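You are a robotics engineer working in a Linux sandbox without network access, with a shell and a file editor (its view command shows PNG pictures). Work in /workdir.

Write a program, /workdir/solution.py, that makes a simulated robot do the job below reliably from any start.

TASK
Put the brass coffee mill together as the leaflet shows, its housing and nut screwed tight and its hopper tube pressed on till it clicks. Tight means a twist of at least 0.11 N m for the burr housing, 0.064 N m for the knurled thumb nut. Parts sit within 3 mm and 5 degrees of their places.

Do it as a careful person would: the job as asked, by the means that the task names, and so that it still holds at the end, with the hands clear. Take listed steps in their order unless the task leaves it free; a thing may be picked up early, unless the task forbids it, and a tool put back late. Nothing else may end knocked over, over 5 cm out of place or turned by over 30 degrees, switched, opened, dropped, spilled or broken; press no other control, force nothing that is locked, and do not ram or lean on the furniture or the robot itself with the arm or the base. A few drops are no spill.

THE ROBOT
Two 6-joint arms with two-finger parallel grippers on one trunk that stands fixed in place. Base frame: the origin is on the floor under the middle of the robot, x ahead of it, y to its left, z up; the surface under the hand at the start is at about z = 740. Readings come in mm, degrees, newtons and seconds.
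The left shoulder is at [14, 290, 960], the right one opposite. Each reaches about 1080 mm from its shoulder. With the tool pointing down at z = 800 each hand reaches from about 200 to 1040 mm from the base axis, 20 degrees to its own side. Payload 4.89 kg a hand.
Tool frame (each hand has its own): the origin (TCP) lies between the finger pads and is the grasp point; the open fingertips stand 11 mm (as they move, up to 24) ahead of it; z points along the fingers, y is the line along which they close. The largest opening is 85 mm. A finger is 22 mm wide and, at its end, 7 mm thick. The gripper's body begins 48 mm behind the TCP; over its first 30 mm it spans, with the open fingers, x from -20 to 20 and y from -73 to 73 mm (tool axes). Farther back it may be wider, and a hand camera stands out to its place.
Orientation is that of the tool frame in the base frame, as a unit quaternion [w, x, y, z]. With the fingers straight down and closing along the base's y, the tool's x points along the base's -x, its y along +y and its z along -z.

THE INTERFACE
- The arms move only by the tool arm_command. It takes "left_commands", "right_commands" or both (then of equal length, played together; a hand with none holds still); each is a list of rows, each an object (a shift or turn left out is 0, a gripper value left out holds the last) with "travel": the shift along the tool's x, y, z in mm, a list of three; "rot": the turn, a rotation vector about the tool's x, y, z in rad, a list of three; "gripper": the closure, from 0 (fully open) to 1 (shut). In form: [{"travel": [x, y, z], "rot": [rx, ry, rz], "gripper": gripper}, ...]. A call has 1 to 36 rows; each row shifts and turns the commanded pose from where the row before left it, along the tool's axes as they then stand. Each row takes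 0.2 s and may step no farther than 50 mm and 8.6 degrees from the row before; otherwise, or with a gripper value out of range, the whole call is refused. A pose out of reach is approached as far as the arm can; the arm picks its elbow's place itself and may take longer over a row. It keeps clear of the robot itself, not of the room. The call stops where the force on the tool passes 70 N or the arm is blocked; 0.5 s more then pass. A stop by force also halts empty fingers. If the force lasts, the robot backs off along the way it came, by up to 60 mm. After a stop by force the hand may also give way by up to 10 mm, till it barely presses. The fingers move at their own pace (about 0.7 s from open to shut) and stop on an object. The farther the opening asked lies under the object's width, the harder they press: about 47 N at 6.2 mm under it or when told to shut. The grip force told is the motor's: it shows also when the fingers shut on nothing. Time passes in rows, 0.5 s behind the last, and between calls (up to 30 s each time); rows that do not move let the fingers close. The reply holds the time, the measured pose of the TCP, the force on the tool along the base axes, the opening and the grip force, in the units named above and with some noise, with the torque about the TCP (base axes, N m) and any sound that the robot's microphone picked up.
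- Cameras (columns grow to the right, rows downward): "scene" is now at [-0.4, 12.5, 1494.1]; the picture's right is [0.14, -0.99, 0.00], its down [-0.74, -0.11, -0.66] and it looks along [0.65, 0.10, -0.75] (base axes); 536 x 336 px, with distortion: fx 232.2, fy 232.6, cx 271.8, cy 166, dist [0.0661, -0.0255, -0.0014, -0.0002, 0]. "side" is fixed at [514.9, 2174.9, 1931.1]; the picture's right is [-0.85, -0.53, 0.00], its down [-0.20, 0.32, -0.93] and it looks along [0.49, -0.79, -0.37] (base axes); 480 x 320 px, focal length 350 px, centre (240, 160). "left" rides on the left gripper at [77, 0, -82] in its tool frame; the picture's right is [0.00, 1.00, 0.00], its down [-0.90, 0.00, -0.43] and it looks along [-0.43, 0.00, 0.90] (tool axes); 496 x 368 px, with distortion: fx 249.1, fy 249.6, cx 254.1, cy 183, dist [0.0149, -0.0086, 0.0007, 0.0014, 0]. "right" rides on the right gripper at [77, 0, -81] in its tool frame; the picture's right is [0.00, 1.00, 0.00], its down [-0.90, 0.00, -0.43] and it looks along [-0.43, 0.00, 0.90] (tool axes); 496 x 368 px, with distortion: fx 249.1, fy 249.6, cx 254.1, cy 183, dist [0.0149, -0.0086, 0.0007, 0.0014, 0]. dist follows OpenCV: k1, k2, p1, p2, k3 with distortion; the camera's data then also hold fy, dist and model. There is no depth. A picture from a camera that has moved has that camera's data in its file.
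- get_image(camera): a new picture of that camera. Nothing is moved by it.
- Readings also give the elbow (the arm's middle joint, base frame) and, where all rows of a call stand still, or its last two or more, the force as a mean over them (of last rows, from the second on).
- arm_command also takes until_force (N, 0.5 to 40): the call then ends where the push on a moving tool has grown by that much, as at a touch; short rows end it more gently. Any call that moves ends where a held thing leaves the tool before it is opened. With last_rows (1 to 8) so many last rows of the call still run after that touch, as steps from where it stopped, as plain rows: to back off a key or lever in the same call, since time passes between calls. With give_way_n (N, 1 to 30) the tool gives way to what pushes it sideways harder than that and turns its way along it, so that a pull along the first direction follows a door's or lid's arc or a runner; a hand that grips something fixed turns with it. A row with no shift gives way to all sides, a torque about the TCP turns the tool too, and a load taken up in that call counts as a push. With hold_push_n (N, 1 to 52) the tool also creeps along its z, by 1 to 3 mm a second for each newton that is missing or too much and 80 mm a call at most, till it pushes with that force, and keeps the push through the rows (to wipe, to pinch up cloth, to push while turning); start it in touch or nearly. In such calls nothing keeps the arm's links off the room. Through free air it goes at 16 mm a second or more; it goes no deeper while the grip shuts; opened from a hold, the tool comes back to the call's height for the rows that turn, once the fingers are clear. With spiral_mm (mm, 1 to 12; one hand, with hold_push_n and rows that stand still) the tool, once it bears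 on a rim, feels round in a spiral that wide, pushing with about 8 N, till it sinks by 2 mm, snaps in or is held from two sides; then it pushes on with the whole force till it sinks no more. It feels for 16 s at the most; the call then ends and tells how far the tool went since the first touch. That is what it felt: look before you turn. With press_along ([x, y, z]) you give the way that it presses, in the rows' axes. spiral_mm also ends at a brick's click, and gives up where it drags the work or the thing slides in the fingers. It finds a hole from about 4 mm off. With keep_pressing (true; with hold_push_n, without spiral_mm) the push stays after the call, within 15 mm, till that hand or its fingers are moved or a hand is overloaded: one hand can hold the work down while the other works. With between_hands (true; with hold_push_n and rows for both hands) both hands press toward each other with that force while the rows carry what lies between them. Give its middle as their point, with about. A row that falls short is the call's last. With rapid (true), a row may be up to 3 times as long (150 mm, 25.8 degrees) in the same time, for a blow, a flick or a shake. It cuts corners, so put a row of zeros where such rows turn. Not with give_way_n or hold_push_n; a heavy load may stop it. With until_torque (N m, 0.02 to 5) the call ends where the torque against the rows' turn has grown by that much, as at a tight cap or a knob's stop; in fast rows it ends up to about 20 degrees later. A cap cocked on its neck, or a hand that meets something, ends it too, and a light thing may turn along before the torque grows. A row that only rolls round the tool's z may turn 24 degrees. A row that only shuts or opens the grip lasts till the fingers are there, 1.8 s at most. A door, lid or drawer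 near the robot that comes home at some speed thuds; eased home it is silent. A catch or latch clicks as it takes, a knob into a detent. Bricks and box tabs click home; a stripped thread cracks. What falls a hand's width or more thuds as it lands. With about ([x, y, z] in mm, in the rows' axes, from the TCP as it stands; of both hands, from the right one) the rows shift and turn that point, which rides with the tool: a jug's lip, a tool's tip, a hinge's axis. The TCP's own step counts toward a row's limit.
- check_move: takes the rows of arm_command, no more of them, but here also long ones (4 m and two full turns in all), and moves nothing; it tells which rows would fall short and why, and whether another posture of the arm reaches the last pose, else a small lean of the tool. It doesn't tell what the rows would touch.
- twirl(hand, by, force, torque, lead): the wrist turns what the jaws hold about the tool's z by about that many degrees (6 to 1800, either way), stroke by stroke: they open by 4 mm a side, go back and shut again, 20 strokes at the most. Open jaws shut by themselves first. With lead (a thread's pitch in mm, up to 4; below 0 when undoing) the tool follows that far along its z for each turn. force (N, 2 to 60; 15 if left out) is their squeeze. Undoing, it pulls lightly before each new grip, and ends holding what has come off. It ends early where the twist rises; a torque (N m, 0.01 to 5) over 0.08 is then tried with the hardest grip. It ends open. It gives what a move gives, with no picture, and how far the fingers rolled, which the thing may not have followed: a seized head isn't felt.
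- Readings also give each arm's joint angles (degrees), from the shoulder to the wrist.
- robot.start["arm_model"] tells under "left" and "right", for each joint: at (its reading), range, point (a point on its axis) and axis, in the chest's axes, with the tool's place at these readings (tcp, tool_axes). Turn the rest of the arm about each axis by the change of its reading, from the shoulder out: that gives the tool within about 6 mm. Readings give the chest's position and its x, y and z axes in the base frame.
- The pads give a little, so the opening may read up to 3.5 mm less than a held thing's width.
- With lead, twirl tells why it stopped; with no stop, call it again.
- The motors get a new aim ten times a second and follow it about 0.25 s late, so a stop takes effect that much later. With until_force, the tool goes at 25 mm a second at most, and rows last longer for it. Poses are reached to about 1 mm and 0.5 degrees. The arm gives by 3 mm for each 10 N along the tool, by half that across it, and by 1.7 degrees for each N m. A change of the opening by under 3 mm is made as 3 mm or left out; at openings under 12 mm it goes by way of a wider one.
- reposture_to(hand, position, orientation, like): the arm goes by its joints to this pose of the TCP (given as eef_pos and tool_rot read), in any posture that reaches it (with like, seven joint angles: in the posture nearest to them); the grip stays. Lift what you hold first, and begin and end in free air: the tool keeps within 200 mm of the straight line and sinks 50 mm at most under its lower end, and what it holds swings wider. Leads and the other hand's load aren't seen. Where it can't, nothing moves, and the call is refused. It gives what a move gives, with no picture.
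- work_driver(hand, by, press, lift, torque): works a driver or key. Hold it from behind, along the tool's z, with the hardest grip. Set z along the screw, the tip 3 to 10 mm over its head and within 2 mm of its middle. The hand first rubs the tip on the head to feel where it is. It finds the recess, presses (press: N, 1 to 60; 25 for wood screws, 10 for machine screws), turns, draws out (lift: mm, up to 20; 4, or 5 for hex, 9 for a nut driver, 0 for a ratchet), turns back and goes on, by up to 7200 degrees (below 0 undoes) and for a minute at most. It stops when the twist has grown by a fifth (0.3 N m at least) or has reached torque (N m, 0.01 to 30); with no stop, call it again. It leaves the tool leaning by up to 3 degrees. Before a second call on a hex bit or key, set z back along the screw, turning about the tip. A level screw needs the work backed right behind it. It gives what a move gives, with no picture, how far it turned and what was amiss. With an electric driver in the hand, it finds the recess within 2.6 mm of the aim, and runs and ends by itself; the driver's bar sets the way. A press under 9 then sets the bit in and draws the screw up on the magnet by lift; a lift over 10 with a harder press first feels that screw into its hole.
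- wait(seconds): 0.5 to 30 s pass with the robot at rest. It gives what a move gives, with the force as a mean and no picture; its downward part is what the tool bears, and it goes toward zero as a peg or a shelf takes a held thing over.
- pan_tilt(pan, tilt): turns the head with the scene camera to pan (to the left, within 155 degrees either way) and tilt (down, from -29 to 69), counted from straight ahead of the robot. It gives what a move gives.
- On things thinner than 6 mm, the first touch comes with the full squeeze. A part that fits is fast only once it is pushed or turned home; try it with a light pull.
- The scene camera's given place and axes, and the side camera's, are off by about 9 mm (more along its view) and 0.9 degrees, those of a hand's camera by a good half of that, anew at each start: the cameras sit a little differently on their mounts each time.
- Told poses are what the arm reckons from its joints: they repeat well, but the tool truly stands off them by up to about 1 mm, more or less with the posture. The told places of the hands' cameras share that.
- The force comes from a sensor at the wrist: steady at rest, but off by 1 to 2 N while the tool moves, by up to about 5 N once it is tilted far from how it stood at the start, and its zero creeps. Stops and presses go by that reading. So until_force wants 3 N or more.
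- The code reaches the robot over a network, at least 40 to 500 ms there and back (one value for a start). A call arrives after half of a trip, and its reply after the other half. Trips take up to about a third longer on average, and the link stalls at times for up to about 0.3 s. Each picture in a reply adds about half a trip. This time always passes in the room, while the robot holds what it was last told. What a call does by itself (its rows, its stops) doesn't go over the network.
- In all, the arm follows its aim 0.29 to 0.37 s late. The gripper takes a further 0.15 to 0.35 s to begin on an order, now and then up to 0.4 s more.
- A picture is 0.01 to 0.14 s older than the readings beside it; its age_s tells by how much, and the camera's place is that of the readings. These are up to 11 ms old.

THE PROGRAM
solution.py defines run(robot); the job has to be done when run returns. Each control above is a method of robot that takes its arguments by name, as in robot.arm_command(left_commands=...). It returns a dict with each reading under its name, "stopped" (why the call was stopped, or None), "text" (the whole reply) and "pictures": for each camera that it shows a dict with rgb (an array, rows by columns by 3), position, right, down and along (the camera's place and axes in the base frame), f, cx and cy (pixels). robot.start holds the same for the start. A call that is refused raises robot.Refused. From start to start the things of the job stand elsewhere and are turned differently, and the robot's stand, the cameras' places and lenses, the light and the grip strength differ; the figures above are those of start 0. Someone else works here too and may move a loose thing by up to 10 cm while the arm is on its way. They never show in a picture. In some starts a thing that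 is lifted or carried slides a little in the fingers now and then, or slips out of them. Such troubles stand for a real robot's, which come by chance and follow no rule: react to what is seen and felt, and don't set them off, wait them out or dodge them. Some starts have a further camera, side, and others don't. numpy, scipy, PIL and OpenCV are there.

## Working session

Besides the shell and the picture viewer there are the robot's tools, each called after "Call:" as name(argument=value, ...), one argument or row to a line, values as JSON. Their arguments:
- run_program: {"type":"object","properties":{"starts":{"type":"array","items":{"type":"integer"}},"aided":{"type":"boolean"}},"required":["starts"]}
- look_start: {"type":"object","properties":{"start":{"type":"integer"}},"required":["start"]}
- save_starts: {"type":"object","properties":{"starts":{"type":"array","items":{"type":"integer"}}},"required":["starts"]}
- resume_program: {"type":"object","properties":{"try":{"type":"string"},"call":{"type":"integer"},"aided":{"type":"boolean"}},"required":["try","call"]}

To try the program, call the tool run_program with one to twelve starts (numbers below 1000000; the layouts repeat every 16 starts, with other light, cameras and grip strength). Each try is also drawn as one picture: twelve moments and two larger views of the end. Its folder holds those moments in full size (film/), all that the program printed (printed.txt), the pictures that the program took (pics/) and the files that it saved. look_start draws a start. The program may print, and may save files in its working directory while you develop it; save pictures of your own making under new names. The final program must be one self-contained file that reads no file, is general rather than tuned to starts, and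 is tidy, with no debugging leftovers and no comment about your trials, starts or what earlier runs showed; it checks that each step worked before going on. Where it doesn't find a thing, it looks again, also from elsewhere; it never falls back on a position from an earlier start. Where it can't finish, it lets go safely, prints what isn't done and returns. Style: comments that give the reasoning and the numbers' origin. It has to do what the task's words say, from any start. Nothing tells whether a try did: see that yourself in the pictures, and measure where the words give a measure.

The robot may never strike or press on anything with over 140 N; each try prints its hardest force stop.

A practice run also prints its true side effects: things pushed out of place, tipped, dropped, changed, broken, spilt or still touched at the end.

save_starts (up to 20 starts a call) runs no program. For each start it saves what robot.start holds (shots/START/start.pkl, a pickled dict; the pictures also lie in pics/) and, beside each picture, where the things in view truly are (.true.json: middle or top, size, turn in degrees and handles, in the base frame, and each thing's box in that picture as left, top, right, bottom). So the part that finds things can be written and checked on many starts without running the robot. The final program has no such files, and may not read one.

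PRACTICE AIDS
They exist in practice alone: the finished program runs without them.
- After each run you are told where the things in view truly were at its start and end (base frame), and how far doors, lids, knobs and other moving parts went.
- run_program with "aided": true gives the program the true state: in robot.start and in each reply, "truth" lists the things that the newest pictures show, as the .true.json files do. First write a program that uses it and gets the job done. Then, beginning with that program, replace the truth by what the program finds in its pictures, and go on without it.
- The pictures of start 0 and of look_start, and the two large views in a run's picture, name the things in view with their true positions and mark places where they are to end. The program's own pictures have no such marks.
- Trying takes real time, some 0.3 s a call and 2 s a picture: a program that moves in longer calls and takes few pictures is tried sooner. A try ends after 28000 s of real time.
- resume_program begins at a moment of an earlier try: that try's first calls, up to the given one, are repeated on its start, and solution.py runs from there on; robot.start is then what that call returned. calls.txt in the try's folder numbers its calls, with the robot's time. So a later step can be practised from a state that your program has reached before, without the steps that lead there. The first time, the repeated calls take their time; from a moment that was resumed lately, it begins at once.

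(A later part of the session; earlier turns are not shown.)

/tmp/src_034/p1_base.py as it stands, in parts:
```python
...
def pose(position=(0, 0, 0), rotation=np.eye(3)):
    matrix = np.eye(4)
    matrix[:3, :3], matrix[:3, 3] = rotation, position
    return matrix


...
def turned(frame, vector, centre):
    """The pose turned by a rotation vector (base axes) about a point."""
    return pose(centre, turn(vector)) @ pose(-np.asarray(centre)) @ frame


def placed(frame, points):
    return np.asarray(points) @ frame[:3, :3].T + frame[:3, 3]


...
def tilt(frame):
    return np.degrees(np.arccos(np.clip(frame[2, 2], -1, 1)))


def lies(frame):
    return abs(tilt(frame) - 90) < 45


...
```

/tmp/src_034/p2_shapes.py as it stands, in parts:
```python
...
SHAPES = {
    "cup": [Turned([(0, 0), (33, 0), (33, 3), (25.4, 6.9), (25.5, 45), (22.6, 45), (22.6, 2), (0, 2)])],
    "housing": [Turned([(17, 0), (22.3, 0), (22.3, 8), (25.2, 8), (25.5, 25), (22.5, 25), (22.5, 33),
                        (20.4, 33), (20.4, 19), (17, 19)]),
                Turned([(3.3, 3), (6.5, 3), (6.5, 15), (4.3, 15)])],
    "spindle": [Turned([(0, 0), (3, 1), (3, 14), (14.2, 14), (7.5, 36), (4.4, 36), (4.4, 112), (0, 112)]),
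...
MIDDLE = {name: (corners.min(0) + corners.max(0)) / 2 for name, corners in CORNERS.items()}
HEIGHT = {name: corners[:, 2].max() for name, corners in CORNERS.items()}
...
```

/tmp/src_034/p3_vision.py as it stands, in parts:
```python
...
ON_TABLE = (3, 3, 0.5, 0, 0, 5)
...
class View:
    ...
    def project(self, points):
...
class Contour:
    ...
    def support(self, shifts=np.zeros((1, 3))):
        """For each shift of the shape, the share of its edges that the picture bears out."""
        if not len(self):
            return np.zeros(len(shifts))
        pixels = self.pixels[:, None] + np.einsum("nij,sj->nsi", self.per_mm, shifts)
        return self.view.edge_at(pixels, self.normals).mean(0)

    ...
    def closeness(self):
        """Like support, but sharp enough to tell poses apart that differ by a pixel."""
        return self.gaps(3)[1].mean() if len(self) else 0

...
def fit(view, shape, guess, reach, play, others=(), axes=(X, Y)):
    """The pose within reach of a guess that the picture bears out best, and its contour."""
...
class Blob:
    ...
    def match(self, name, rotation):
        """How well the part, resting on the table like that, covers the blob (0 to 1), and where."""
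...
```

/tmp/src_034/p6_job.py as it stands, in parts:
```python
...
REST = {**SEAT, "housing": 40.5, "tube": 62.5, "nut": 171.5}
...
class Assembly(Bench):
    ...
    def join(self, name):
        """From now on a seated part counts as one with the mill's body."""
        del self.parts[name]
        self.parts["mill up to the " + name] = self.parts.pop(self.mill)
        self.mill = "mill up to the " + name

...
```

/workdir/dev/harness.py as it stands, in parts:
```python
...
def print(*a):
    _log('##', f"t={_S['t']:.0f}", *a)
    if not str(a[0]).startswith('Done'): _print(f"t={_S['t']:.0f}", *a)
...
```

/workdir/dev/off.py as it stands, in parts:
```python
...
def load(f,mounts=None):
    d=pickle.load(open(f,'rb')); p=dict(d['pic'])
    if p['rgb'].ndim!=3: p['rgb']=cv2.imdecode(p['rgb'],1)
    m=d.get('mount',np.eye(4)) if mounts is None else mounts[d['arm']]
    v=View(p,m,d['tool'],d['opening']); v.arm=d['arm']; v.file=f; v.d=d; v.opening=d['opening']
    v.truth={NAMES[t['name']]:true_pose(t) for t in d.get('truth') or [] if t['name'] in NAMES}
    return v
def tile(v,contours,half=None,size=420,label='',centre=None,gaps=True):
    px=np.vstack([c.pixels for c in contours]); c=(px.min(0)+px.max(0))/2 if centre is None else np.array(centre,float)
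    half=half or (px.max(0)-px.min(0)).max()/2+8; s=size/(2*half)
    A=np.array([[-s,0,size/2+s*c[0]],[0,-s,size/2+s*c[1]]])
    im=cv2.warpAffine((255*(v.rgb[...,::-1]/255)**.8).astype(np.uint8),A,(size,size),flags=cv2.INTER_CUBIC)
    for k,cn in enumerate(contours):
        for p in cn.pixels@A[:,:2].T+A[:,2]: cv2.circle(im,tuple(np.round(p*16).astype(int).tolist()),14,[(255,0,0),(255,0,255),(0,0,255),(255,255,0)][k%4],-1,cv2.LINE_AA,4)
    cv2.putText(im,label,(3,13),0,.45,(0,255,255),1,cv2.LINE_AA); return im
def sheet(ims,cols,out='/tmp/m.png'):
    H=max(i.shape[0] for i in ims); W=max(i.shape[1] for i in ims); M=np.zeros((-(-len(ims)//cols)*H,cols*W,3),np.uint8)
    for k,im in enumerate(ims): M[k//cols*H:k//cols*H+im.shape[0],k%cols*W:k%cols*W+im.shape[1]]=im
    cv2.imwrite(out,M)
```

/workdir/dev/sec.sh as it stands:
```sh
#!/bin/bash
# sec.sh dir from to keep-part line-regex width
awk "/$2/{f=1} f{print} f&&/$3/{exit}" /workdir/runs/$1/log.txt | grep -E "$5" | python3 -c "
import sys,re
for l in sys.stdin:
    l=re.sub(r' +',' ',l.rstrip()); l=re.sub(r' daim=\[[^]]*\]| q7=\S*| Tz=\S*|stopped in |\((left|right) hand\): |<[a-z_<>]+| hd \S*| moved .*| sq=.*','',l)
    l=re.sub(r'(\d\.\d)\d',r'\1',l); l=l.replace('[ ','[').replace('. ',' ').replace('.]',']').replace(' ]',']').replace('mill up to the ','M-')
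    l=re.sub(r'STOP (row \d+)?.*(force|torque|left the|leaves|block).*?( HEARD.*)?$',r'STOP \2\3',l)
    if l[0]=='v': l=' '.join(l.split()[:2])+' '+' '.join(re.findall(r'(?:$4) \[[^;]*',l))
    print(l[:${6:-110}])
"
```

Call:
run_program(
  starts=[96,97,98,99,100,101,102,103,104,105,107,109],
  aided=true,
)

```text
start 96: the program ran to its end; ended at 1132 s after 502 calls; force stops 0; side effects: none; picture: runs/034_start96/film.png
truly, at the start (base frame, mm): mill cup middle [889.0, -241.0, 762.0], turned 7.0 degrees; burr spindle middle [818.0, -107.0, 813.0], turned -99.0 degrees; ring burr middle [609.0, 146.0, 752.0], turned -84.0 degrees; domed lid middle [659.0, 333.0, 750.0], turned 157.0 degrees; mill crank middle [688.0, -244.0, 756.0], turned -55.0 degrees; burr housing middle [836.0, 11.0, 756.0], turned -113.0 degrees; hopper tube middle [602.0, 75.0, 765.0], turned -7.0 degrees; knurled thumb nut middle [565.0, -159.0, 746.0], turned -163.0 degrees
truly, at the end (base frame, mm): mill cup middle [637.0, -21.0, 762.0], turned 13.0 degrees; domed lid middle [637.0, -21.0, 881.0], turned -148.0 degrees; mill crank middle [601.0, -27.0, 907.0], turned -170.0 degrees; burr housing middle [637.0, -21.0, 793.0], turned 59.0 degrees; hopper tube middle [637.0, -21.0, 839.0], turned 45.0 degrees; knurled thumb nut middle [636.0, -21.0, 912.0], turned -148.0 degrees
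t=280 Trying again: the ring is not where it was.
t=344 Trying again: the ring is not in the fingers.
t=452 Trying again: the tube is not in the fingers.
t=649 Trying again: the lid did not sit right.
t=732 Trying again: the crank is not where it was.
t=770 Trying again: the crank did not sit right.
t=871 Trying again: the nut is not in the fingers.
t=1132 end cpu 68 calls 501

start 97: the program ran to its end; ended at 648 s after 365 calls; force stops 0; side effects: none; picture: runs/034_start97/film.png
truly, at the start (base frame, mm): mill cup middle [830.0, 261.0, 762.0], turned 178.0 degrees; burr spindle middle [807.0, -154.0, 813.0], turned -70.0 degrees; ring burr middle [672.0, -62.0, 752.0], turned 77.0 degrees; domed lid middle [762.0, 68.0, 750.0], turned 72.0 degrees; mill crank middle [789.0, -306.0, 756.0], turned -71.0 degrees; burr housing middle [843.0, -50.0, 756.0], turned -63.0 degrees; hopper tube middle [690.0, 222.0, 765.0], turned 138.0 degrees; knurled thumb nut middle [891.0, 104.0, 746.0], turned -115.0 degrees; spindle block middle [807.0, -154.0, 749.0], turned -70.0 degrees
truly, at the end (base frame, mm): mill cup middle [631.0, 9.0, 762.0], turned 55.0 degrees; burr spindle middle [733.0, 95.0, 749.0], turned -12.0 degrees; ring burr middle [672.0, -62.0, 752.0], turned 77.0 degrees; domed lid middle [764.0, 64.0, 750.0], turned 70.0 degrees; mill crank middle [789.0, -306.0, 756.0], turned -71.0 degrees; burr housing middle [631.0, 9.0, 793.0], turned -136.0 degrees; hopper tube middle [690.0, 222.0, 765.0], turned 138.0 degrees; knurled thumb nut middle [891.0, 104.0, 746.0], turned -115.0 degrees
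t=148 Trying again: the housing did not sit right.
t=184 Trying again: the housing has moved in the fingers.
t=416 Trying again: the spindle does not go in.
t=514 Trying again: the spindle does not go in.
t=529 Trying again: the spindle is not where it was.
t=606 Trying again: the spindle is not where it was.
t=629 Trying again: the spindle did not sit right.
t=632 Trying again: no hand can take the spindle where it lies.
t=634 Trying again: no hand can take the spindle where it lies.
t=636 Trying again: no hand can take the spindle where it lies.
t=638 Stopped: no hand can take the spindle where it lies. Not done: put the spindle in, put the ring burr in, press the hopper tube on, put the lid on, put the crank on, screw the thumb nut on.
t=647 end cpu 49 calls 364

start 98: the program ran to its end; ended at 1561 s after 851 calls; force stops 0; side effects: none; picture: runs/034_start98/film.png
truly, at the start (base frame, mm): mill cup middle [852.0, -196.0, 762.0], turned -36.0 degrees; burr spindle middle [684.0, -5.0, 813.0], turned -101.0 degrees; ring burr middle [588.0, 124.0, 752.0], turned 45.0 degrees; domed lid middle [613.0, 450.0, 750.0], turned -66.0 degrees; mill crank middle [810.0, -89.0, 756.0], turned -20.0 degrees; burr housing middle [715.0, 203.0, 756.0], turned 108.0 degrees; hopper tube middle [848.0, 181.0, 765.0], turned -15.0 degrees; knurled thumb nut middle [721.0, 67.0, 746.0], turned -47.0 degrees; spindle block middle [684.0, -5.0, 749.0], turned -101.0 degrees
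truly, at the end (base frame, mm): mill cup middle [558.0, 31.0, 762.0], turned -21.0 degrees; burr spindle middle [558.0, 31.0, 847.0], turned -121.0 degrees; domed lid middle [558.0, 31.0, 881.0], turned -38.0 degrees; mill crank middle [526.0, 50.0, 906.0], turned 149.0 degrees; burr housing middle [558.0, 31.0, 793.0], turned 93.0 degrees; hopper tube middle [558.0, 31.0, 839.0], turned 45.0 degrees; knurled thumb nut middle [714.0, -8.0, 766.0], turned 131.0 degrees
t=86 Trying again: the housing is not where it was.
t=209 Trying again: the housing did not sit right.
t=285 Trying again: the housing did not sit right.
t=365 Trying again: the housing did not sit right.
t=452 Trying again: the housing did not sit right.
t=530 Trying again: the housing did not sit right.
t=601 Trying again: the housing has moved in the fingers.
t=790 Trying again: the ring is not in the fingers.
t=900 Trying again: the tube is not in the fingers.
t=1082 Trying again: the crank is not in the fingers.
t=1122 Trying again: the crank is not in the fingers.
t=1314 Trying again: the nut did not sit right.
t=1374 Trying again: the nut is not in the fingers.
t=1418 Trying again: the nut is nowhere to be seen.
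t=1420 Trying again: the nut has not been found yet.
t=1460 Trying again: the nut is nowhere to be seen.
t=1462 Trying again: the nut has not been found yet.
t=1507 Trying again: the nut is nowhere to be seen.
t=1510 Trying again: the nut has not been found yet.
t=1553 Stopped: the nut is nowhere to be seen. Not done: screw the thumb nut on.
t=1561 end cpu 88 calls 850

start 99: the program ran to its end; ended at 1395 s after 778 calls; force stops 0; side effects: gmill nut on the floor; picture: runs/034_start99/film.png
truly, at the start (base frame, mm): mill cup middle [815.0, -75.0, 762.0], turned 157.0 degrees; burr spindle middle [957.0, 9.0, 813.0], turned -69.0 degrees; ring burr middle [838.0, 46.0, 752.0], turned 167.0 degrees; domed lid middle [686.0, 90.0, 750.0], turned -143.0 degrees; mill crank middle [905.0, -259.0, 756.0], turned -167.0 degrees; burr housing middle [682.0, 1.0, 756.0], turned 145.0 degrees; hopper tube middle [903.0, 228.0, 765.0], turned 134.0 degrees; knurled thumb nut middle [924.0, 125.0, 746.0], turned 69.0 degrees
truly, at the end (base frame, mm): mill cup middle [679.0, -91.0, 762.0], turned 160.0 degrees; burr spindle middle [679.0, -92.0, 847.0], turned -63.0 degrees; ring burr middle [679.0, -91.0, 807.0], turned -149.0 degrees; domed lid middle [679.0, -91.0, 881.0], turned -153.0 degrees; mill crank middle [696.0, -124.0, 907.0], turned -63.0 degrees; burr housing middle [679.0, -91.0, 793.0], turned 32.0 degrees; hopper tube middle [679.0, -91.0, 839.0], turned 36.0 degrees; knurled thumb nut middle [625.0, -22.0, 7.0], turned -112.0 degrees
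t=89 Trying again: the housing is not in the fingers.
t=384 Trying again: the tube is not where it was.
t=518 Trying again: the lid is not in the fingers.
t=610 Trying again: the crank is not in the fingers.
t=764 Trying again: the crank did not sit right.
t=978 Trying again: the crank does not go in.
t=1128 Trying again: the nut did not sit right.
t=1194 Trying again: the nut is not in the fingers.
t=1248 Trying again: the nut is nowhere to be seen.
t=1250 Trying again: the nut has not been found yet.
t=1296 Trying again: the nut is nowhere to be seen.
t=1298 Trying again: the nut has not been found yet.
t=1342 Trying again: the nut is nowhere to be seen.
t=1344 Trying again: the nut has not been found yet.
t=1388 Stopped: the nut is nowhere to be seen. Not done: screw the thumb nut on.
t=1395 end cpu 106 calls 777

start 100: the program ran to its end; ended at 1044 s after 505 calls; force stops 0; side effects: none; picture: runs/034_start100/film.png
truly, at the start (base frame, mm): mill cup middle [816.0, 189.0, 762.0], turned -2.0 degrees; burr spindle middle [817.0, -201.0, 813.0], turned -126.0 degrees; ring burr middle [610.0, -179.0, 752.0], turned 165.0 degrees; domed lid middle [631.0, -68.0, 750.0], turned -17.0 degrees; mill crank middle [565.0, -391.0, 756.0], turned -112.0 degrees; burr housing middle [710.0, 23.0, 756.0], turned -76.0 degrees; hopper tube middle [512.0, -10.0, 765.0], turned 88.0 degrees; knurled thumb nut middle [707.0, -238.0, 746.0], turned -138.0 degrees; spindle block middle [817.0, -200.0, 749.0], turned -126.0 degrees
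truly, at the end (base frame, mm): mill cup middle [616.0, 15.0, 762.0], turned -93.0 degrees; ring burr middle [615.0, 15.0, 807.0], turned 180.0 degrees; domed lid middle [616.0, 15.0, 881.0], turned 126.0 degrees; mill crank middle [636.0, 46.0, 907.0], turned 56.0 degrees; burr housing middle [616.0, 15.0, 793.0], turned -75.0 degrees; hopper tube middle [616.0, 15.0, 839.0], turned 41.0 degrees; knurled thumb nut middle [616.0, 16.0, 912.0], turned 77.0 degrees
t=71 Trying again: the cup is not in the fingers.
t=351 Trying again: the spindle did not sit right.
t=383 Trying again: the ring is not in the fingers.
t=634 Trying again: the lid is not in the fingers.
t=727 Trying again: the crank is not where it was.
t=759 Trying again: the crank did not sit right.
t=1043 end cpu 63 calls 504

start 101: the program ran to its end; ended at 596 s after 378 calls; force stops 0; side effects: none; picture: runs/034_start101/film.png
truly, at the start (base frame, mm): mill cup middle [625.0, -144.0, 762.0], turned -110.0 degrees; burr spindle middle [669.0, 46.0, 813.0], turned -59.0 degrees; ring burr middle [816.0, 193.0, 752.0], turned -101.0 degrees; domed lid middle [589.0, 231.0, 750.0], turned -165.0 degrees; mill crank middle [800.0, 261.0, 756.0], turned -23.0 degrees; burr housing middle [727.0, 165.0, 756.0], turned 114.0 degrees; hopper tube middle [764.0, 345.0, 765.0], turned -15.0 degrees; knurled thumb nut middle [533.0, 43.0, 746.0], turned 12.0 degrees; spindle block middle [668.0, 46.0, 749.0], turned -59.0 degrees
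truly, at the end (base frame, mm): mill cup middle [624.0, -145.0, 762.0], turned -127.0 degrees; burr spindle middle [498.0, -41.0, 748.0], turned 59.0 degrees; ring burr middle [816.0, 193.0, 752.0], turned -101.0 degrees; domed lid middle [589.0, 231.0, 750.0], turned -165.0 degrees; mill crank middle [800.0, 261.0, 756.0], turned -23.0 degrees; burr housing middle [625.0, -145.0, 793.0], turned -67.0 degrees; hopper tube middle [764.0, 345.0, 765.0], turned -15.0 degrees; knurled thumb nut middle [533.0, 43.0, 746.0], turned 12.0 degrees
t=92 Trying again: the housing did not sit right.
t=120 Trying again: the housing has moved in the fingers.
t=324 Trying again: the spindle does not go in.
t=416 Trying again: the spindle does not go in.
t=421 Trying again: the spindle is not in the fingers.
t=449 Trying again: the spindle is not where it was.
t=477 Trying again: the spindle is not where it was.
t=503 Trying again: the spindle is not where it was.
t=531 Trying again: the spindle is not where it was.
t=559 Trying again: the spindle is not where it was.
t=587 Stopped: the spindle is not where it was. Not done: put the spindle in, put the ring burr in, press the hopper tube on, put the lid on, put the crank on, screw the thumb nut on.
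t=596 end cpu 49 calls 377

start 102: the program ran to its end; ended at 757 s after 342 calls; force stops 0; side effects: gmill hopper on the floor; picture: runs/034_start102/film.png
truly, at the start (base frame, mm): mill cup middle [779.0, 4.0, 762.0], turned 1.0 degrees; burr spindle middle [918.0, -119.0, 813.0], turned -96.0 degrees; ring burr middle [817.0, -100.0, 752.0], turned 25.0 degrees; domed lid middle [756.0, 215.0, 750.0], turned 135.0 degrees; mill crank middle [804.0, -228.0, 756.0], turned 19.0 degrees; burr housing middle [853.0, 143.0, 756.0], turned -44.0 degrees; hopper tube middle [653.0, 32.0, 765.0], turned 80.0 degrees; knurled thumb nut middle [948.0, 56.0, 746.0], turned 142.0 degrees; spindle block middle [918.0, -119.0, 749.0], turned -96.0 degrees
truly, at the end (base frame, mm): mill cup middle [671.0, -78.0, 762.0], turned 4.0 degrees; burr spindle middle [674.0, -79.0, 847.0], turned 108.0 degrees; ring burr middle [671.0, -78.0, 807.0], turned 77.0 degrees; domed lid middle [756.0, 215.0, 750.0], turned 135.0 degrees; mill crank middle [804.0, -228.0, 756.0], turned 19.0 degrees; burr housing middle [671.0, -78.0, 793.0], turned -160.0 degrees; hopper tube middle [113.0, -305.0, 26.0], turned -178.0 degrees
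t=109 Trying again: the housing is not in the fingers.
t=300 Trying again: the spindle is not in the fingers.
t=445 Trying again: the tube is not where it was.
t=504 Trying again: the tube is nowhere to be seen.
t=520 Trying again: the tube is not where it was.
t=578 Trying again: the tube is nowhere to be seen.
t=594 Trying again: the tube is not where it was.
t=652 Trying again: the tube is nowhere to be seen.
t=669 Trying again: the tube is not where it was.
t=729 Trying again: the tube is nowhere to be seen.
t=746 Stopped: the tube is not where it was. Not done: press the hopper tube on, put the lid on, put the crank on, screw the thumb nut on.
t=756 end cpu 44 calls 341

start 103: the program ran to its end; ended at 1309 s after 690 calls; force stops 0; side effects: none; picture: runs/034_start103/film.png
truly, at the start (base frame, mm): mill cup middle [810.0, 150.0, 762.0], turned -42.0 degrees; burr spindle middle [664.0, -55.0, 813.0], turned -80.0 degrees; ring burr middle [707.0, -240.0, 752.0], turned -149.0 degrees; domed lid middle [582.0, 126.0, 750.0], turned 85.0 degrees; mill crank middle [507.0, -76.0, 756.0], turned 161.0 degrees; burr housing middle [586.0, 277.0, 756.0], turned 80.0 degrees; hopper tube middle [682.0, 130.0, 765.0], turned 50.0 degrees; knurled thumb nut middle [743.0, -33.0, 746.0], turned 19.0 degrees; spindle block middle [664.0, -55.0, 749.0], turned -80.0 degrees
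truly, at the end (base frame, mm): mill cup middle [561.0, 29.0, 762.0], turned 12.0 degrees; domed lid middle [561.0, 28.0, 881.0], turned 115.0 degrees; mill crank middle [526.0, 20.0, 907.0], turned -166.0 degrees; burr housing middle [561.0, 29.0, 793.0], turned 102.0 degrees; hopper tube middle [561.0, 29.0, 839.0], turned 147.0 degrees; knurled thumb nut middle [561.0, 28.0, 912.0], turned 11.0 degrees
t=254 Trying again: the ring is not in the fingers.
t=290 Trying again: the ring is not in the fingers.
t=340 Trying again: the ring is not where it was.
t=368 Trying again: the ring is not where it was.
t=554 Trying again: the tube is not in the fingers.
t=695 Trying again: the crank is not in the fingers.
t=798 Trying again: the crank cannot be brought upright into a hand.
t=865 Trying again: the crank cannot be brought upright into a hand.
t=876 Trying again: the crank is not in the fingers.
t=911 Trying again: the crank is not where it was.
t=1088 Trying again: the nut did not sit right.
t=1308 end cpu 87 calls 689

start 104: the program ran to its end; ended at 975 s after 458 calls; force stops 0; side effects: none; picture: runs/034_start104/film.png
truly, at the start (base frame, mm): mill cup middle [627.0, 138.0, 762.0], turned -147.0 degrees; burr spindle middle [659.0, -31.0, 813.0], turned -117.0 degrees; ring burr middle [528.0, -56.0, 752.0], turned 120.0 degrees; domed lid middle [750.0, 133.0, 750.0], turned 141.0 degrees; mill crank middle [732.0, -210.0, 756.0], turned -124.0 degrees; burr housing middle [704.0, 406.0, 756.0], turned 176.0 degrees; hopper tube middle [601.0, 359.0, 765.0], turned -160.0 degrees; knurled thumb nut middle [821.0, 202.0, 746.0], turned 157.0 degrees; spindle block middle [659.0, -31.0, 749.0], turned -117.0 degrees
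truly, at the end (base frame, mm): mill cup middle [622.0, 139.0, 762.0], turned -149.0 degrees; burr spindle middle [622.0, 139.0, 847.0], turned 76.0 degrees; ring burr middle [622.0, 139.0, 807.0], turned 163.0 degrees; domed lid middle [623.0, 139.0, 881.0], turned 153.0 degrees; mill crank middle [613.0, 104.0, 907.0], turned -104.0 degrees; burr housing middle [622.0, 139.0, 793.0], turned -40.0 degrees; hopper tube middle [622.0, 139.0, 839.0], turned -123.0 degrees; knurled thumb nut middle [622.0, 139.0, 912.0], turned 42.0 degrees
t=65 Trying again: the housing is not in the fingers.
t=93 Trying again: the housing is not where it was.
t=299 Trying again: the spindle did not sit right.
t=377 Trying again: the ring is not in the fingers.
t=604 Trying again: the crank is not in the fingers.
t=734 Trying again: the nut is not in the fingers.
t=975 end cpu 67 calls 457

start 105: the program ran to its end; ended at 865 s after 413 calls; force stops 0; side effects: gmill hopper on the floor; picture: runs/034_start105/film.png
truly, at the start (base frame, mm): mill cup middle [643.0, 277.0, 762.0], turned 131.0 degrees; burr spindle middle [729.0, 135.0, 813.0], turned -100.0 degrees; ring burr middle [634.0, 140.0, 752.0], turned -176.0 degrees; domed lid middle [516.0, 318.0, 750.0], turned -148.0 degrees; mill crank middle [775.0, 243.0, 756.0], turned 17.0 degrees; burr housing middle [678.0, 543.0, 756.0], turned -73.0 degrees; hopper tube middle [671.0, 406.0, 765.0], turned 81.0 degrees; knurled thumb nut middle [553.0, 155.0, 746.0], turned 94.0 degrees; spindle block middle [729.0, 135.0, 749.0], turned -100.0 degrees
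truly, at the end (base frame, mm): mill cup middle [638.0, 2.0, 762.0], turned 75.0 degrees; burr spindle middle [636.0, -1.0, 847.0], turned 42.0 degrees; ring burr middle [638.0, 2.0, 807.0], turned 151.0 degrees; domed lid middle [516.0, 318.0, 750.0], turned -148.0 degrees; mill crank middle [775.0, 243.0, 756.0], turned 17.0 degrees; burr housing middle [638.0, 2.0, 793.0], turned -34.0 degrees; hopper tube middle [616.0, -337.0, 26.0], turned 131.0 degrees; knurled thumb nut middle [553.0, 155.0, 746.0], turned 94.0 degrees
t=96 Trying again: the housing is not in the fingers.
t=256 Trying again: the spindle is not in the fingers.
t=362 Trying again: the ring is not in the fingers.
t=426 Trying again: the ring is not in the fingers.
t=596 Trying again: the tube is not where it was.
t=645 Trying again: the tube is nowhere to be seen.
t=660 Trying again: the tube is not where it was.
t=709 Trying again: the tube is nowhere to be seen.
t=723 Trying again: the tube is not where it was.
t=774 Trying again: the tube is nowhere to be seen.
t=788 Trying again: the tube is not where it was.
t=842 Trying again: the tube is nowhere to be seen.
t=856 Stopped: the tube is not where it was. Not done: press the hopper tube on, put the lid on, put the crank on, screw the thumb nut on.
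t=865 end cpu 48 calls 412

start 107: the program ran to its end; ended at 945 s after 490 calls; force stops 0; side effects: gmill crank on the floor; gmill hopper was dropped, not set down; gmill spindle was dropped, not set down; picture: runs/034_start107/film.png
truly, at the start (base frame, mm): mill cup middle [722.0, 293.0, 762.0], turned -77.0 degrees; burr spindle middle [855.0, -143.0, 813.0], turned -61.0 degrees; ring burr middle [790.0, -52.0, 752.0], turned 23.0 degrees; domed lid middle [886.0, 54.0, 750.0], turned -118.0 degrees; mill crank middle [639.0, -152.0, 756.0], turned -52.0 degrees; burr housing middle [832.0, 169.0, 756.0], turned 73.0 degrees; hopper tube middle [683.0, -20.0, 765.0], turned 114.0 degrees; knurled thumb nut middle [788.0, 30.0, 746.0], turned -150.0 degrees; spindle block middle [855.0, -143.0, 749.0], turned -61.0 degrees
truly, at the end (base frame, mm): mill cup middle [618.0, 71.0, 762.0], turned 173.0 degrees; burr spindle middle [618.0, 71.0, 847.0], turned 64.0 degrees; domed lid middle [618.0, 71.0, 881.0], turned -114.0 degrees; mill crank middle [316.0, -167.0, 9.0], turned -46.0 degrees; burr housing middle [618.0, 71.0, 793.0], turned 35.0 degrees; hopper tube middle [618.0, 71.0, 839.0], turned -180.0 degrees; knurled thumb nut middle [788.0, 30.0, 746.0], turned -150.0 degrees
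t=71 Trying again: the cup is not in the fingers.
t=131 Trying again: the housing is not in the fingers.
t=287 Trying again: the spindle is not in the fingers.
t=521 Trying again: the tube did not sit right.
t=666 Trying again: the lid is not in the fingers.
t=754 Trying again: the crank is not in the fingers.
t=801 Trying again: the crank is nowhere to be seen.
t=803 Trying again: the crank has not been found yet.
t=847 Trying again: the crank is nowhere to be seen.
t=850 Trying again: the crank has not been found yet.
t=893 Trying again: the crank is nowhere to be seen.
t=895 Trying again: the crank has not been found yet.
t=936 Trying again: the crank is nowhere to be seen.
t=938 Stopped: the crank has not been found yet. Not done: put the crank on, screw the thumb nut on.
t=945 end cpu 73 calls 489

start 109: the program ran to its end; ended at 1702 s after 966 calls; force stops 0; side effects: gmill lid was dropped, not set down; gmill burr was dropped, not set down; picture: runs/034_start109/film.png
truly, at the start (base frame, mm): mill cup middle [797.0, 163.0, 762.0], turned 80.0 degrees; burr spindle middle [810.0, -191.0, 813.0], turned -73.0 degrees; ring burr middle [599.0, -56.0, 752.0], turned -105.0 degrees; domed lid middle [572.0, 148.0, 750.0], turned 108.0 degrees; mill crank middle [538.0, -406.0, 756.0], turned -103.0 degrees; burr housing middle [761.0, -34.0, 756.0], turned -42.0 degrees; hopper tube middle [611.0, 34.0, 765.0], turned -131.0 degrees; knurled thumb nut middle [838.0, -267.0, 746.0], turned 172.0 degrees; spindle block middle [810.0, -191.0, 749.0], turned -73.0 degrees
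truly, at the end (base frame, mm): mill cup middle [654.0, -75.0, 762.0], turned 102.0 degrees; burr spindle middle [654.0, -75.0, 847.0], turned -173.0 degrees; ring burr middle [604.0, -210.0, 759.0], turned 101.0 degrees; domed lid middle [654.0, -75.0, 881.0], turned 103.0 degrees; mill crank middle [618.0, -79.0, 907.0], turned -173.0 degrees; burr housing middle [654.0, -75.0, 793.0], turned -77.0 degrees; hopper tube middle [654.0, -75.0, 839.0], turned 78.0 degrees; knurled thumb nut middle [654.0, -75.0, 912.0], turned -119.0 degrees
t=65 Trying again: the cup is not in the fingers.
t=284 Trying again: the spindle did not sit right.
t=394 Trying again: the tube is not in the fingers.
t=501 Trying again: the tube does not go in.
t=618 Trying again: the tube does not go in.
t=822 Trying again: the tube did not sit right.
t=869 Trying again: the tube does not click.
t=875 Trying again: the mill up to the ring is not where it was.
t=1050 Trying again: the tube does not go in.
t=1161 Trying again: the tube does not go in.
t=1250 Trying again: the lid is not in the fingers.
t=1328 Trying again: the crank is not in the fingers.
t=1475 Trying again: the nut did not sit right.
t=1492 Trying again: the nut is not in the fingers.
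t=1702 end cpu 148 calls 965
```

```bash
cd /workdir; cat > dev/sits.sh <<'E'
for d in /workdir/runs/$1; do echo -n "${d##*start}: "; grep -hE "   sits|## chaos" $d/log.txt | awk '/chaos/{printf "*%s| ",substr($3,1,3);next}{printf "%s%s %s %s| ", substr($2,1,1), ($3=="True"?"":"!"), $5, substr($6,4)}' | sed 's/\.0 / /g'; echo; done
E
chmod +x dev/sits.sh; dev/sits.sh '034*'
```

```text
100: *cup| h 0 .59| h 0.5 .56| *spi| s! 3 .25| s 2 .51| *rin| r 0 .72| t -1 .76| t 0 .69| *lid| l 0 .56| *cra| c! 0 .26| c 0 .58| n 0 .64| n -0.5 .52| 
101: *hou| h! -2 .24| h -4 .63| h 0.5 .54| *spi| 
102: *hou| h 0 .55| h 0.5 .48| *spi| s 2.5 .47| *rin| r 0 .60| 
103: *hou| h 0 .58| h 0 .54| s 1.5 .51| *rin| r 0.5 .60| *tub| t -0.5 .68| t 0 .63| l 0 .49| *cra| c 1 .39| *nut| n! -7.5 .24| n 1 .43| n -1 .47| 
104: *hou| h 0.5 .61| h 0 .56| *spi| s! 9.5 .11| s 2 .53| r 1 .67| *tub| t -0.5 .75| t 0 .67| l 0 .56| *cra| c -1 .53| *nut| n 0 .54| n -0.5 .60| 
105: *hou| h 0 .59| h 0 .55| *spi| s 2 .50| *rin| r 0 .66| 
107: *cup| *hou| h 0 .60| h 0 .60| *spi| s 2 .48| r 0.5 .67| *tub| t! 12.5 .19| t 0 .73| t 0.5 .65| *lid| l 0.5 .53| *cra| 
109: *cup| h 0 .55| h 0.5 .47| *spi| s! 11.5 .16| s 2.5 .42| *rin| r 1 .37| *tub| t! -1 .28| t -3 .39| t! 1.5 .30| t 0 .65| t 0.5 .62| *lid| l 0 .52| *cra| c -0.5 .47| *nut| n! -4.5 .17| n 1 .48| n -0.5 .49| 
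96: h 0 .52| h 0 .47| s 0.5 .43| *rin| r 0.5 .68| *tub| t 0.5 .67| t 1 .59| *lid| l! -0.5 .24| l 0 .52| *cra| c! 12 .20| c -0.5 .44| *nut| n -0.5 .65| n -2 .50| 
97: *hou| h! -2.5 .26| h -4.5 .46| h -0.5 .46| *spi| s! 1.5 .15| 
98: *hou| h! -4 .25| h! -4 .24| h! -2.5 .28| h! 1.5 .33| h! -3 .28| h! -3 .24| h 0.5 .57| h 0.5 .53| s 1 .47| *rin| r 1 .66| *tub| t 0 .68| t 0 .63| l 0.5 .51| *cra| c -0.5 .37| *nut| n! -8.5 .25| n! -5.5 .29| 
99: *hou| h 0 .62| h 0.5 .53| s 2 .50| r 0 .68| t 1 .68| t 1.5 .63| *lid| l 1.5 .53| *cra| c! -0.5 .33| c! -0.5 .31| c -0.5 .36| *nut| n! 14.5 .31| n! -5 .28| 
```

```bash
cd /workdir && cat > dev/st.py <<'E'
# st.py cols size run start:name:k ... : crops of the k-th sits picture of a part
exec(open('/workdir/dev/off.py').read())
ims=[]
for a in sys.argv[4:]:
    s,name,ks=a.split(':'); d=f'/workdir/runs/{sys.argv[3]}_start{s}'; L=[]
    for l in open(d+'/log.txt'):
        if l[0]=='v': last=l[:4]
        if l.startswith('   sits '+name): L.append((last,l.split()[4:6]))
    for k in ks.split(','):
        n,r=L[int(k)]; v=load(glob.glob(f'{d}/{n}_*')[0]); p=np.r_[v.d['parts'][v.d['mill']][:2,3],740+REST[name]+HEIGHT[name]/2-5]
        class E: pixels=np.array([[-99,-99.]])
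        h={'spindle':80,'tube':70,'nut':35,'crank':60}.get(name,45)
        ims.append(tile(v,[E],h*250/norm(v.pose[:3,3]-p),int(sys.argv[2]),f'{s} {n} {" ".join(r)}',v.project(p)))
sheet(ims,int(sys.argv[1]))
E
python3 dev/st.py 6 250 034 109:ring:0 100:ring:0 98:housing:0,3 101:housing:0,1,2 100:spindle:0 104:spindle:0 109:spindle:0 96:lid:0 99:crank:0 100:crank:0 103:nut:0 109:nut:0 98:nut:0 99:nut:0 107:tube:0
```

```text
(no output)
```

View /tmp/m.png

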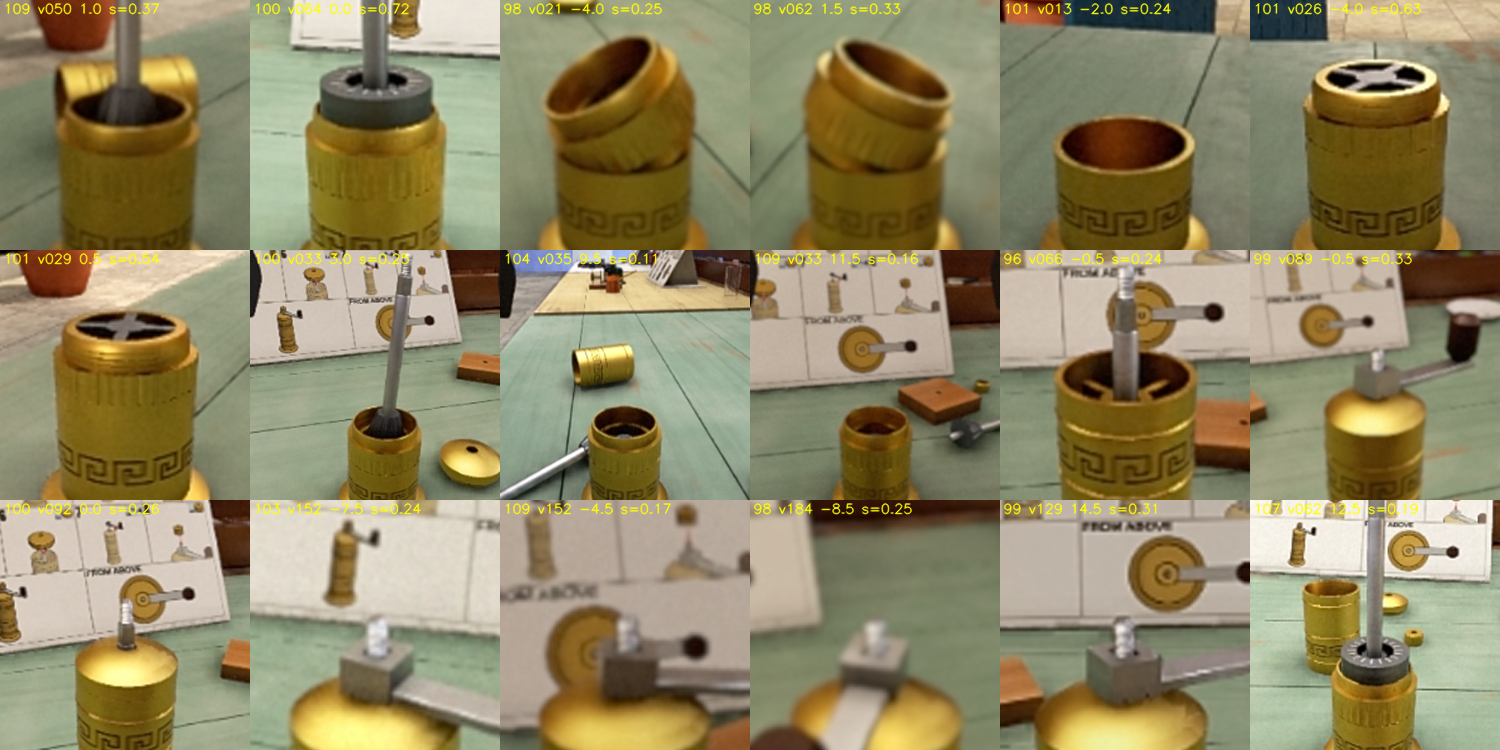

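```bash
cd /workdir && cat > /tmp/q.py <<'E'
exec(open('/workdir/dev/off.py').read())
import re,collections
R=collections.defaultdict(list)
for d in sorted(glob.glob('/workdir/runs/'+sys.argv[1])):
    L=open(d+'/log.txt').read().split('\n'); k=0
    for a,b in zip(L,L[1:]):
        m=re.match(r'   fit spot<reach_for (housing|ring|tube|lid|nut|cup) s=(\S+)',b)
        if 'reach_for<take' in a and m and float(m[2])>.36:
            n=m[1]; v=load(glob.glob(f'{d}/{a[:4]}_*')[0]); F=v.d['parts'][n]
            if lies(F) or F[2,3]>776+(n=='tube')*60: continue
            G=turned(F,180*X,placed(F,MIDDLE[n])); r=[]
            for g in F,G:
                T,c=fit(v,SHAPES[n],g,12,ON_TABLE); r+=[c.closeness(),c.support()[0]]
            R[n].append((r[0]/r[2],r[1]-r[3],d.split('start')[1]+a[:4],int(tilt(F))))
for n,r in R.items():
    r.sort(); print(n,len(r),'median %.2f %.2f'%tuple(np.median([x[:2] for x in r],0)),' '.join('%.2f/%.2f@%s_%d'%x for x in r[:9 if n=='housing' else 4]))
E
python3 /tmp/q.py '034*' > /tmp/a.txt & python3 /tmp/q.py '033*' > /tmp/b.txt; wait; cat /tmp/a.txt /tmp/b.txt; dev/sec.sh 034_start101 'chaos' 'Done: screw' 'housing' '##|^v|detect' 100
```

```text
cup 26 median 3.83 0.40 1.88/0.17@96v010_0 1.95/0.34@103v010_0 2.44/0.36@109v010_0 2.61/0.40@100v010_0
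housing 46 median 1.65 0.02 0.53/-0.10@97v029_0 0.57/-0.11@97v025_0 0.59/-0.09@101v022_0 0.61/-0.10@101v018_0 0.68/-0.13@101v023_0 0.69/-0.11@97v026_0 0.70/-0.13@101v019_0 0.70/-0.11@97v030_0 0.90/-0.02@99v023_180
ring 38 median 2.31 0.39 1.02/0.01@103v041_179 1.10/0.14@103v040_179 1.25/0.19@100v053_179 1.33/0.16@100v054_179
tube 32 median 1.23 0.10 0.98/-0.01@107v068_179 1.11/0.06@107v067_179 1.11/0.06@109v103_0 1.16/0.09@109v104_0
lid 26 median 3.13 0.34 2.54/0.24@99v066_0 2.59/0.27@99v067_0 2.65/0.23@99v073_0 2.66/0.25@99v072_0
nut 22 median 1.48 0.03 0.78/-0.00@103v158_0 0.93/-0.01@103v157_0 1.19/0.02@109v163_0 1.21/0.01@98v180_0
cup 24 median 4.15 0.38 1.78/0.31@3v010_0 1.95/0.30@10v010_0 2.93/0.33@15v021_0 3.33/0.43@15v010_0
housing 30 median 1.71 0.03 1.14/0.03@4v013_0 1.19/0.03@5v010_0 1.22/0.01@11v013_0 1.23/0.02@9v019_0 1.29/0.00@9v025_0 1.31/0.01@30v016_0 1.39/0.03@5v009_0 1.41/0.02@8v010_0 1.43/-0.02@15v024_0
ring 26 median 2.38 0.41 2.22/0.47@12v034_0 2.23/0.47@5v026_0 2.27/0.48@3v034_0 2.29/0.44@4v035_0
tube 24 median 1.22 0.10 1.16/0.12@4v044_0 1.17/0.11@8v035_0 1.17/0.11@10v038_0 1.17/0.12@12v046_0
lid 26 median 3.11 0.33 2.77/0.39@4v051_0 2.91/0.26@3v050_0 2.91/0.34@6v049_0 2.92/0.42@15v062_0
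nut 18 median 1.42 0.03 1.30/0.02@4v069_0 1.31/0.02@8v059_0 1.31/0.04@5v070_0 1.31/0.02@4v063_0
## chaos housing
v012 let_go housing [531, -177] z740 y-165 t180
v013 side_views 
v014 overview housing [531, -177] z740 y-165 t180
v015 overview housing [531, -177] z740 y-165 t180
 detect housing [529.5 -176.6 740.0] tilt [0 0]
v016 side_views housing [531, -177] z740 y-165 t180
v017 side_views housing [531, -177] z740 y-165 t180
 detect housing [529.4 -176.5 739.8] tilt [0 0]
## t=92 Trying again: the housing did not sit right.
v018 reach_for housing [531, -177] z740 y-165 t180
v019 reach_for housing [531, -177] z740 y-165 t180
v020 views_of_load housing [678, -198] z820 y150 t180
## t=120 Trying again: the housing has
v021 put_down housing [690, -219] z740 y135 t180
v022 reach_for housing [690, -219] z740 y135 t180
v023 reach_for housing [690, -219] z740 y135 t180
v024 views_of_load housing [677, -197] z819 y150 t180
v025 let_go housing [624, -144] z777 y149 t180
v026 side_views housing [624, -144] z777 y149 t180
v027 reach_for housing [624, -144] z777 y149 t180
v028 reach_for housing [624, -144] z777 y149 t180
v029 side_views housing [625, -145] z777 y-67 t180
## t=213 Done: screw the burr housing into the cup
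```

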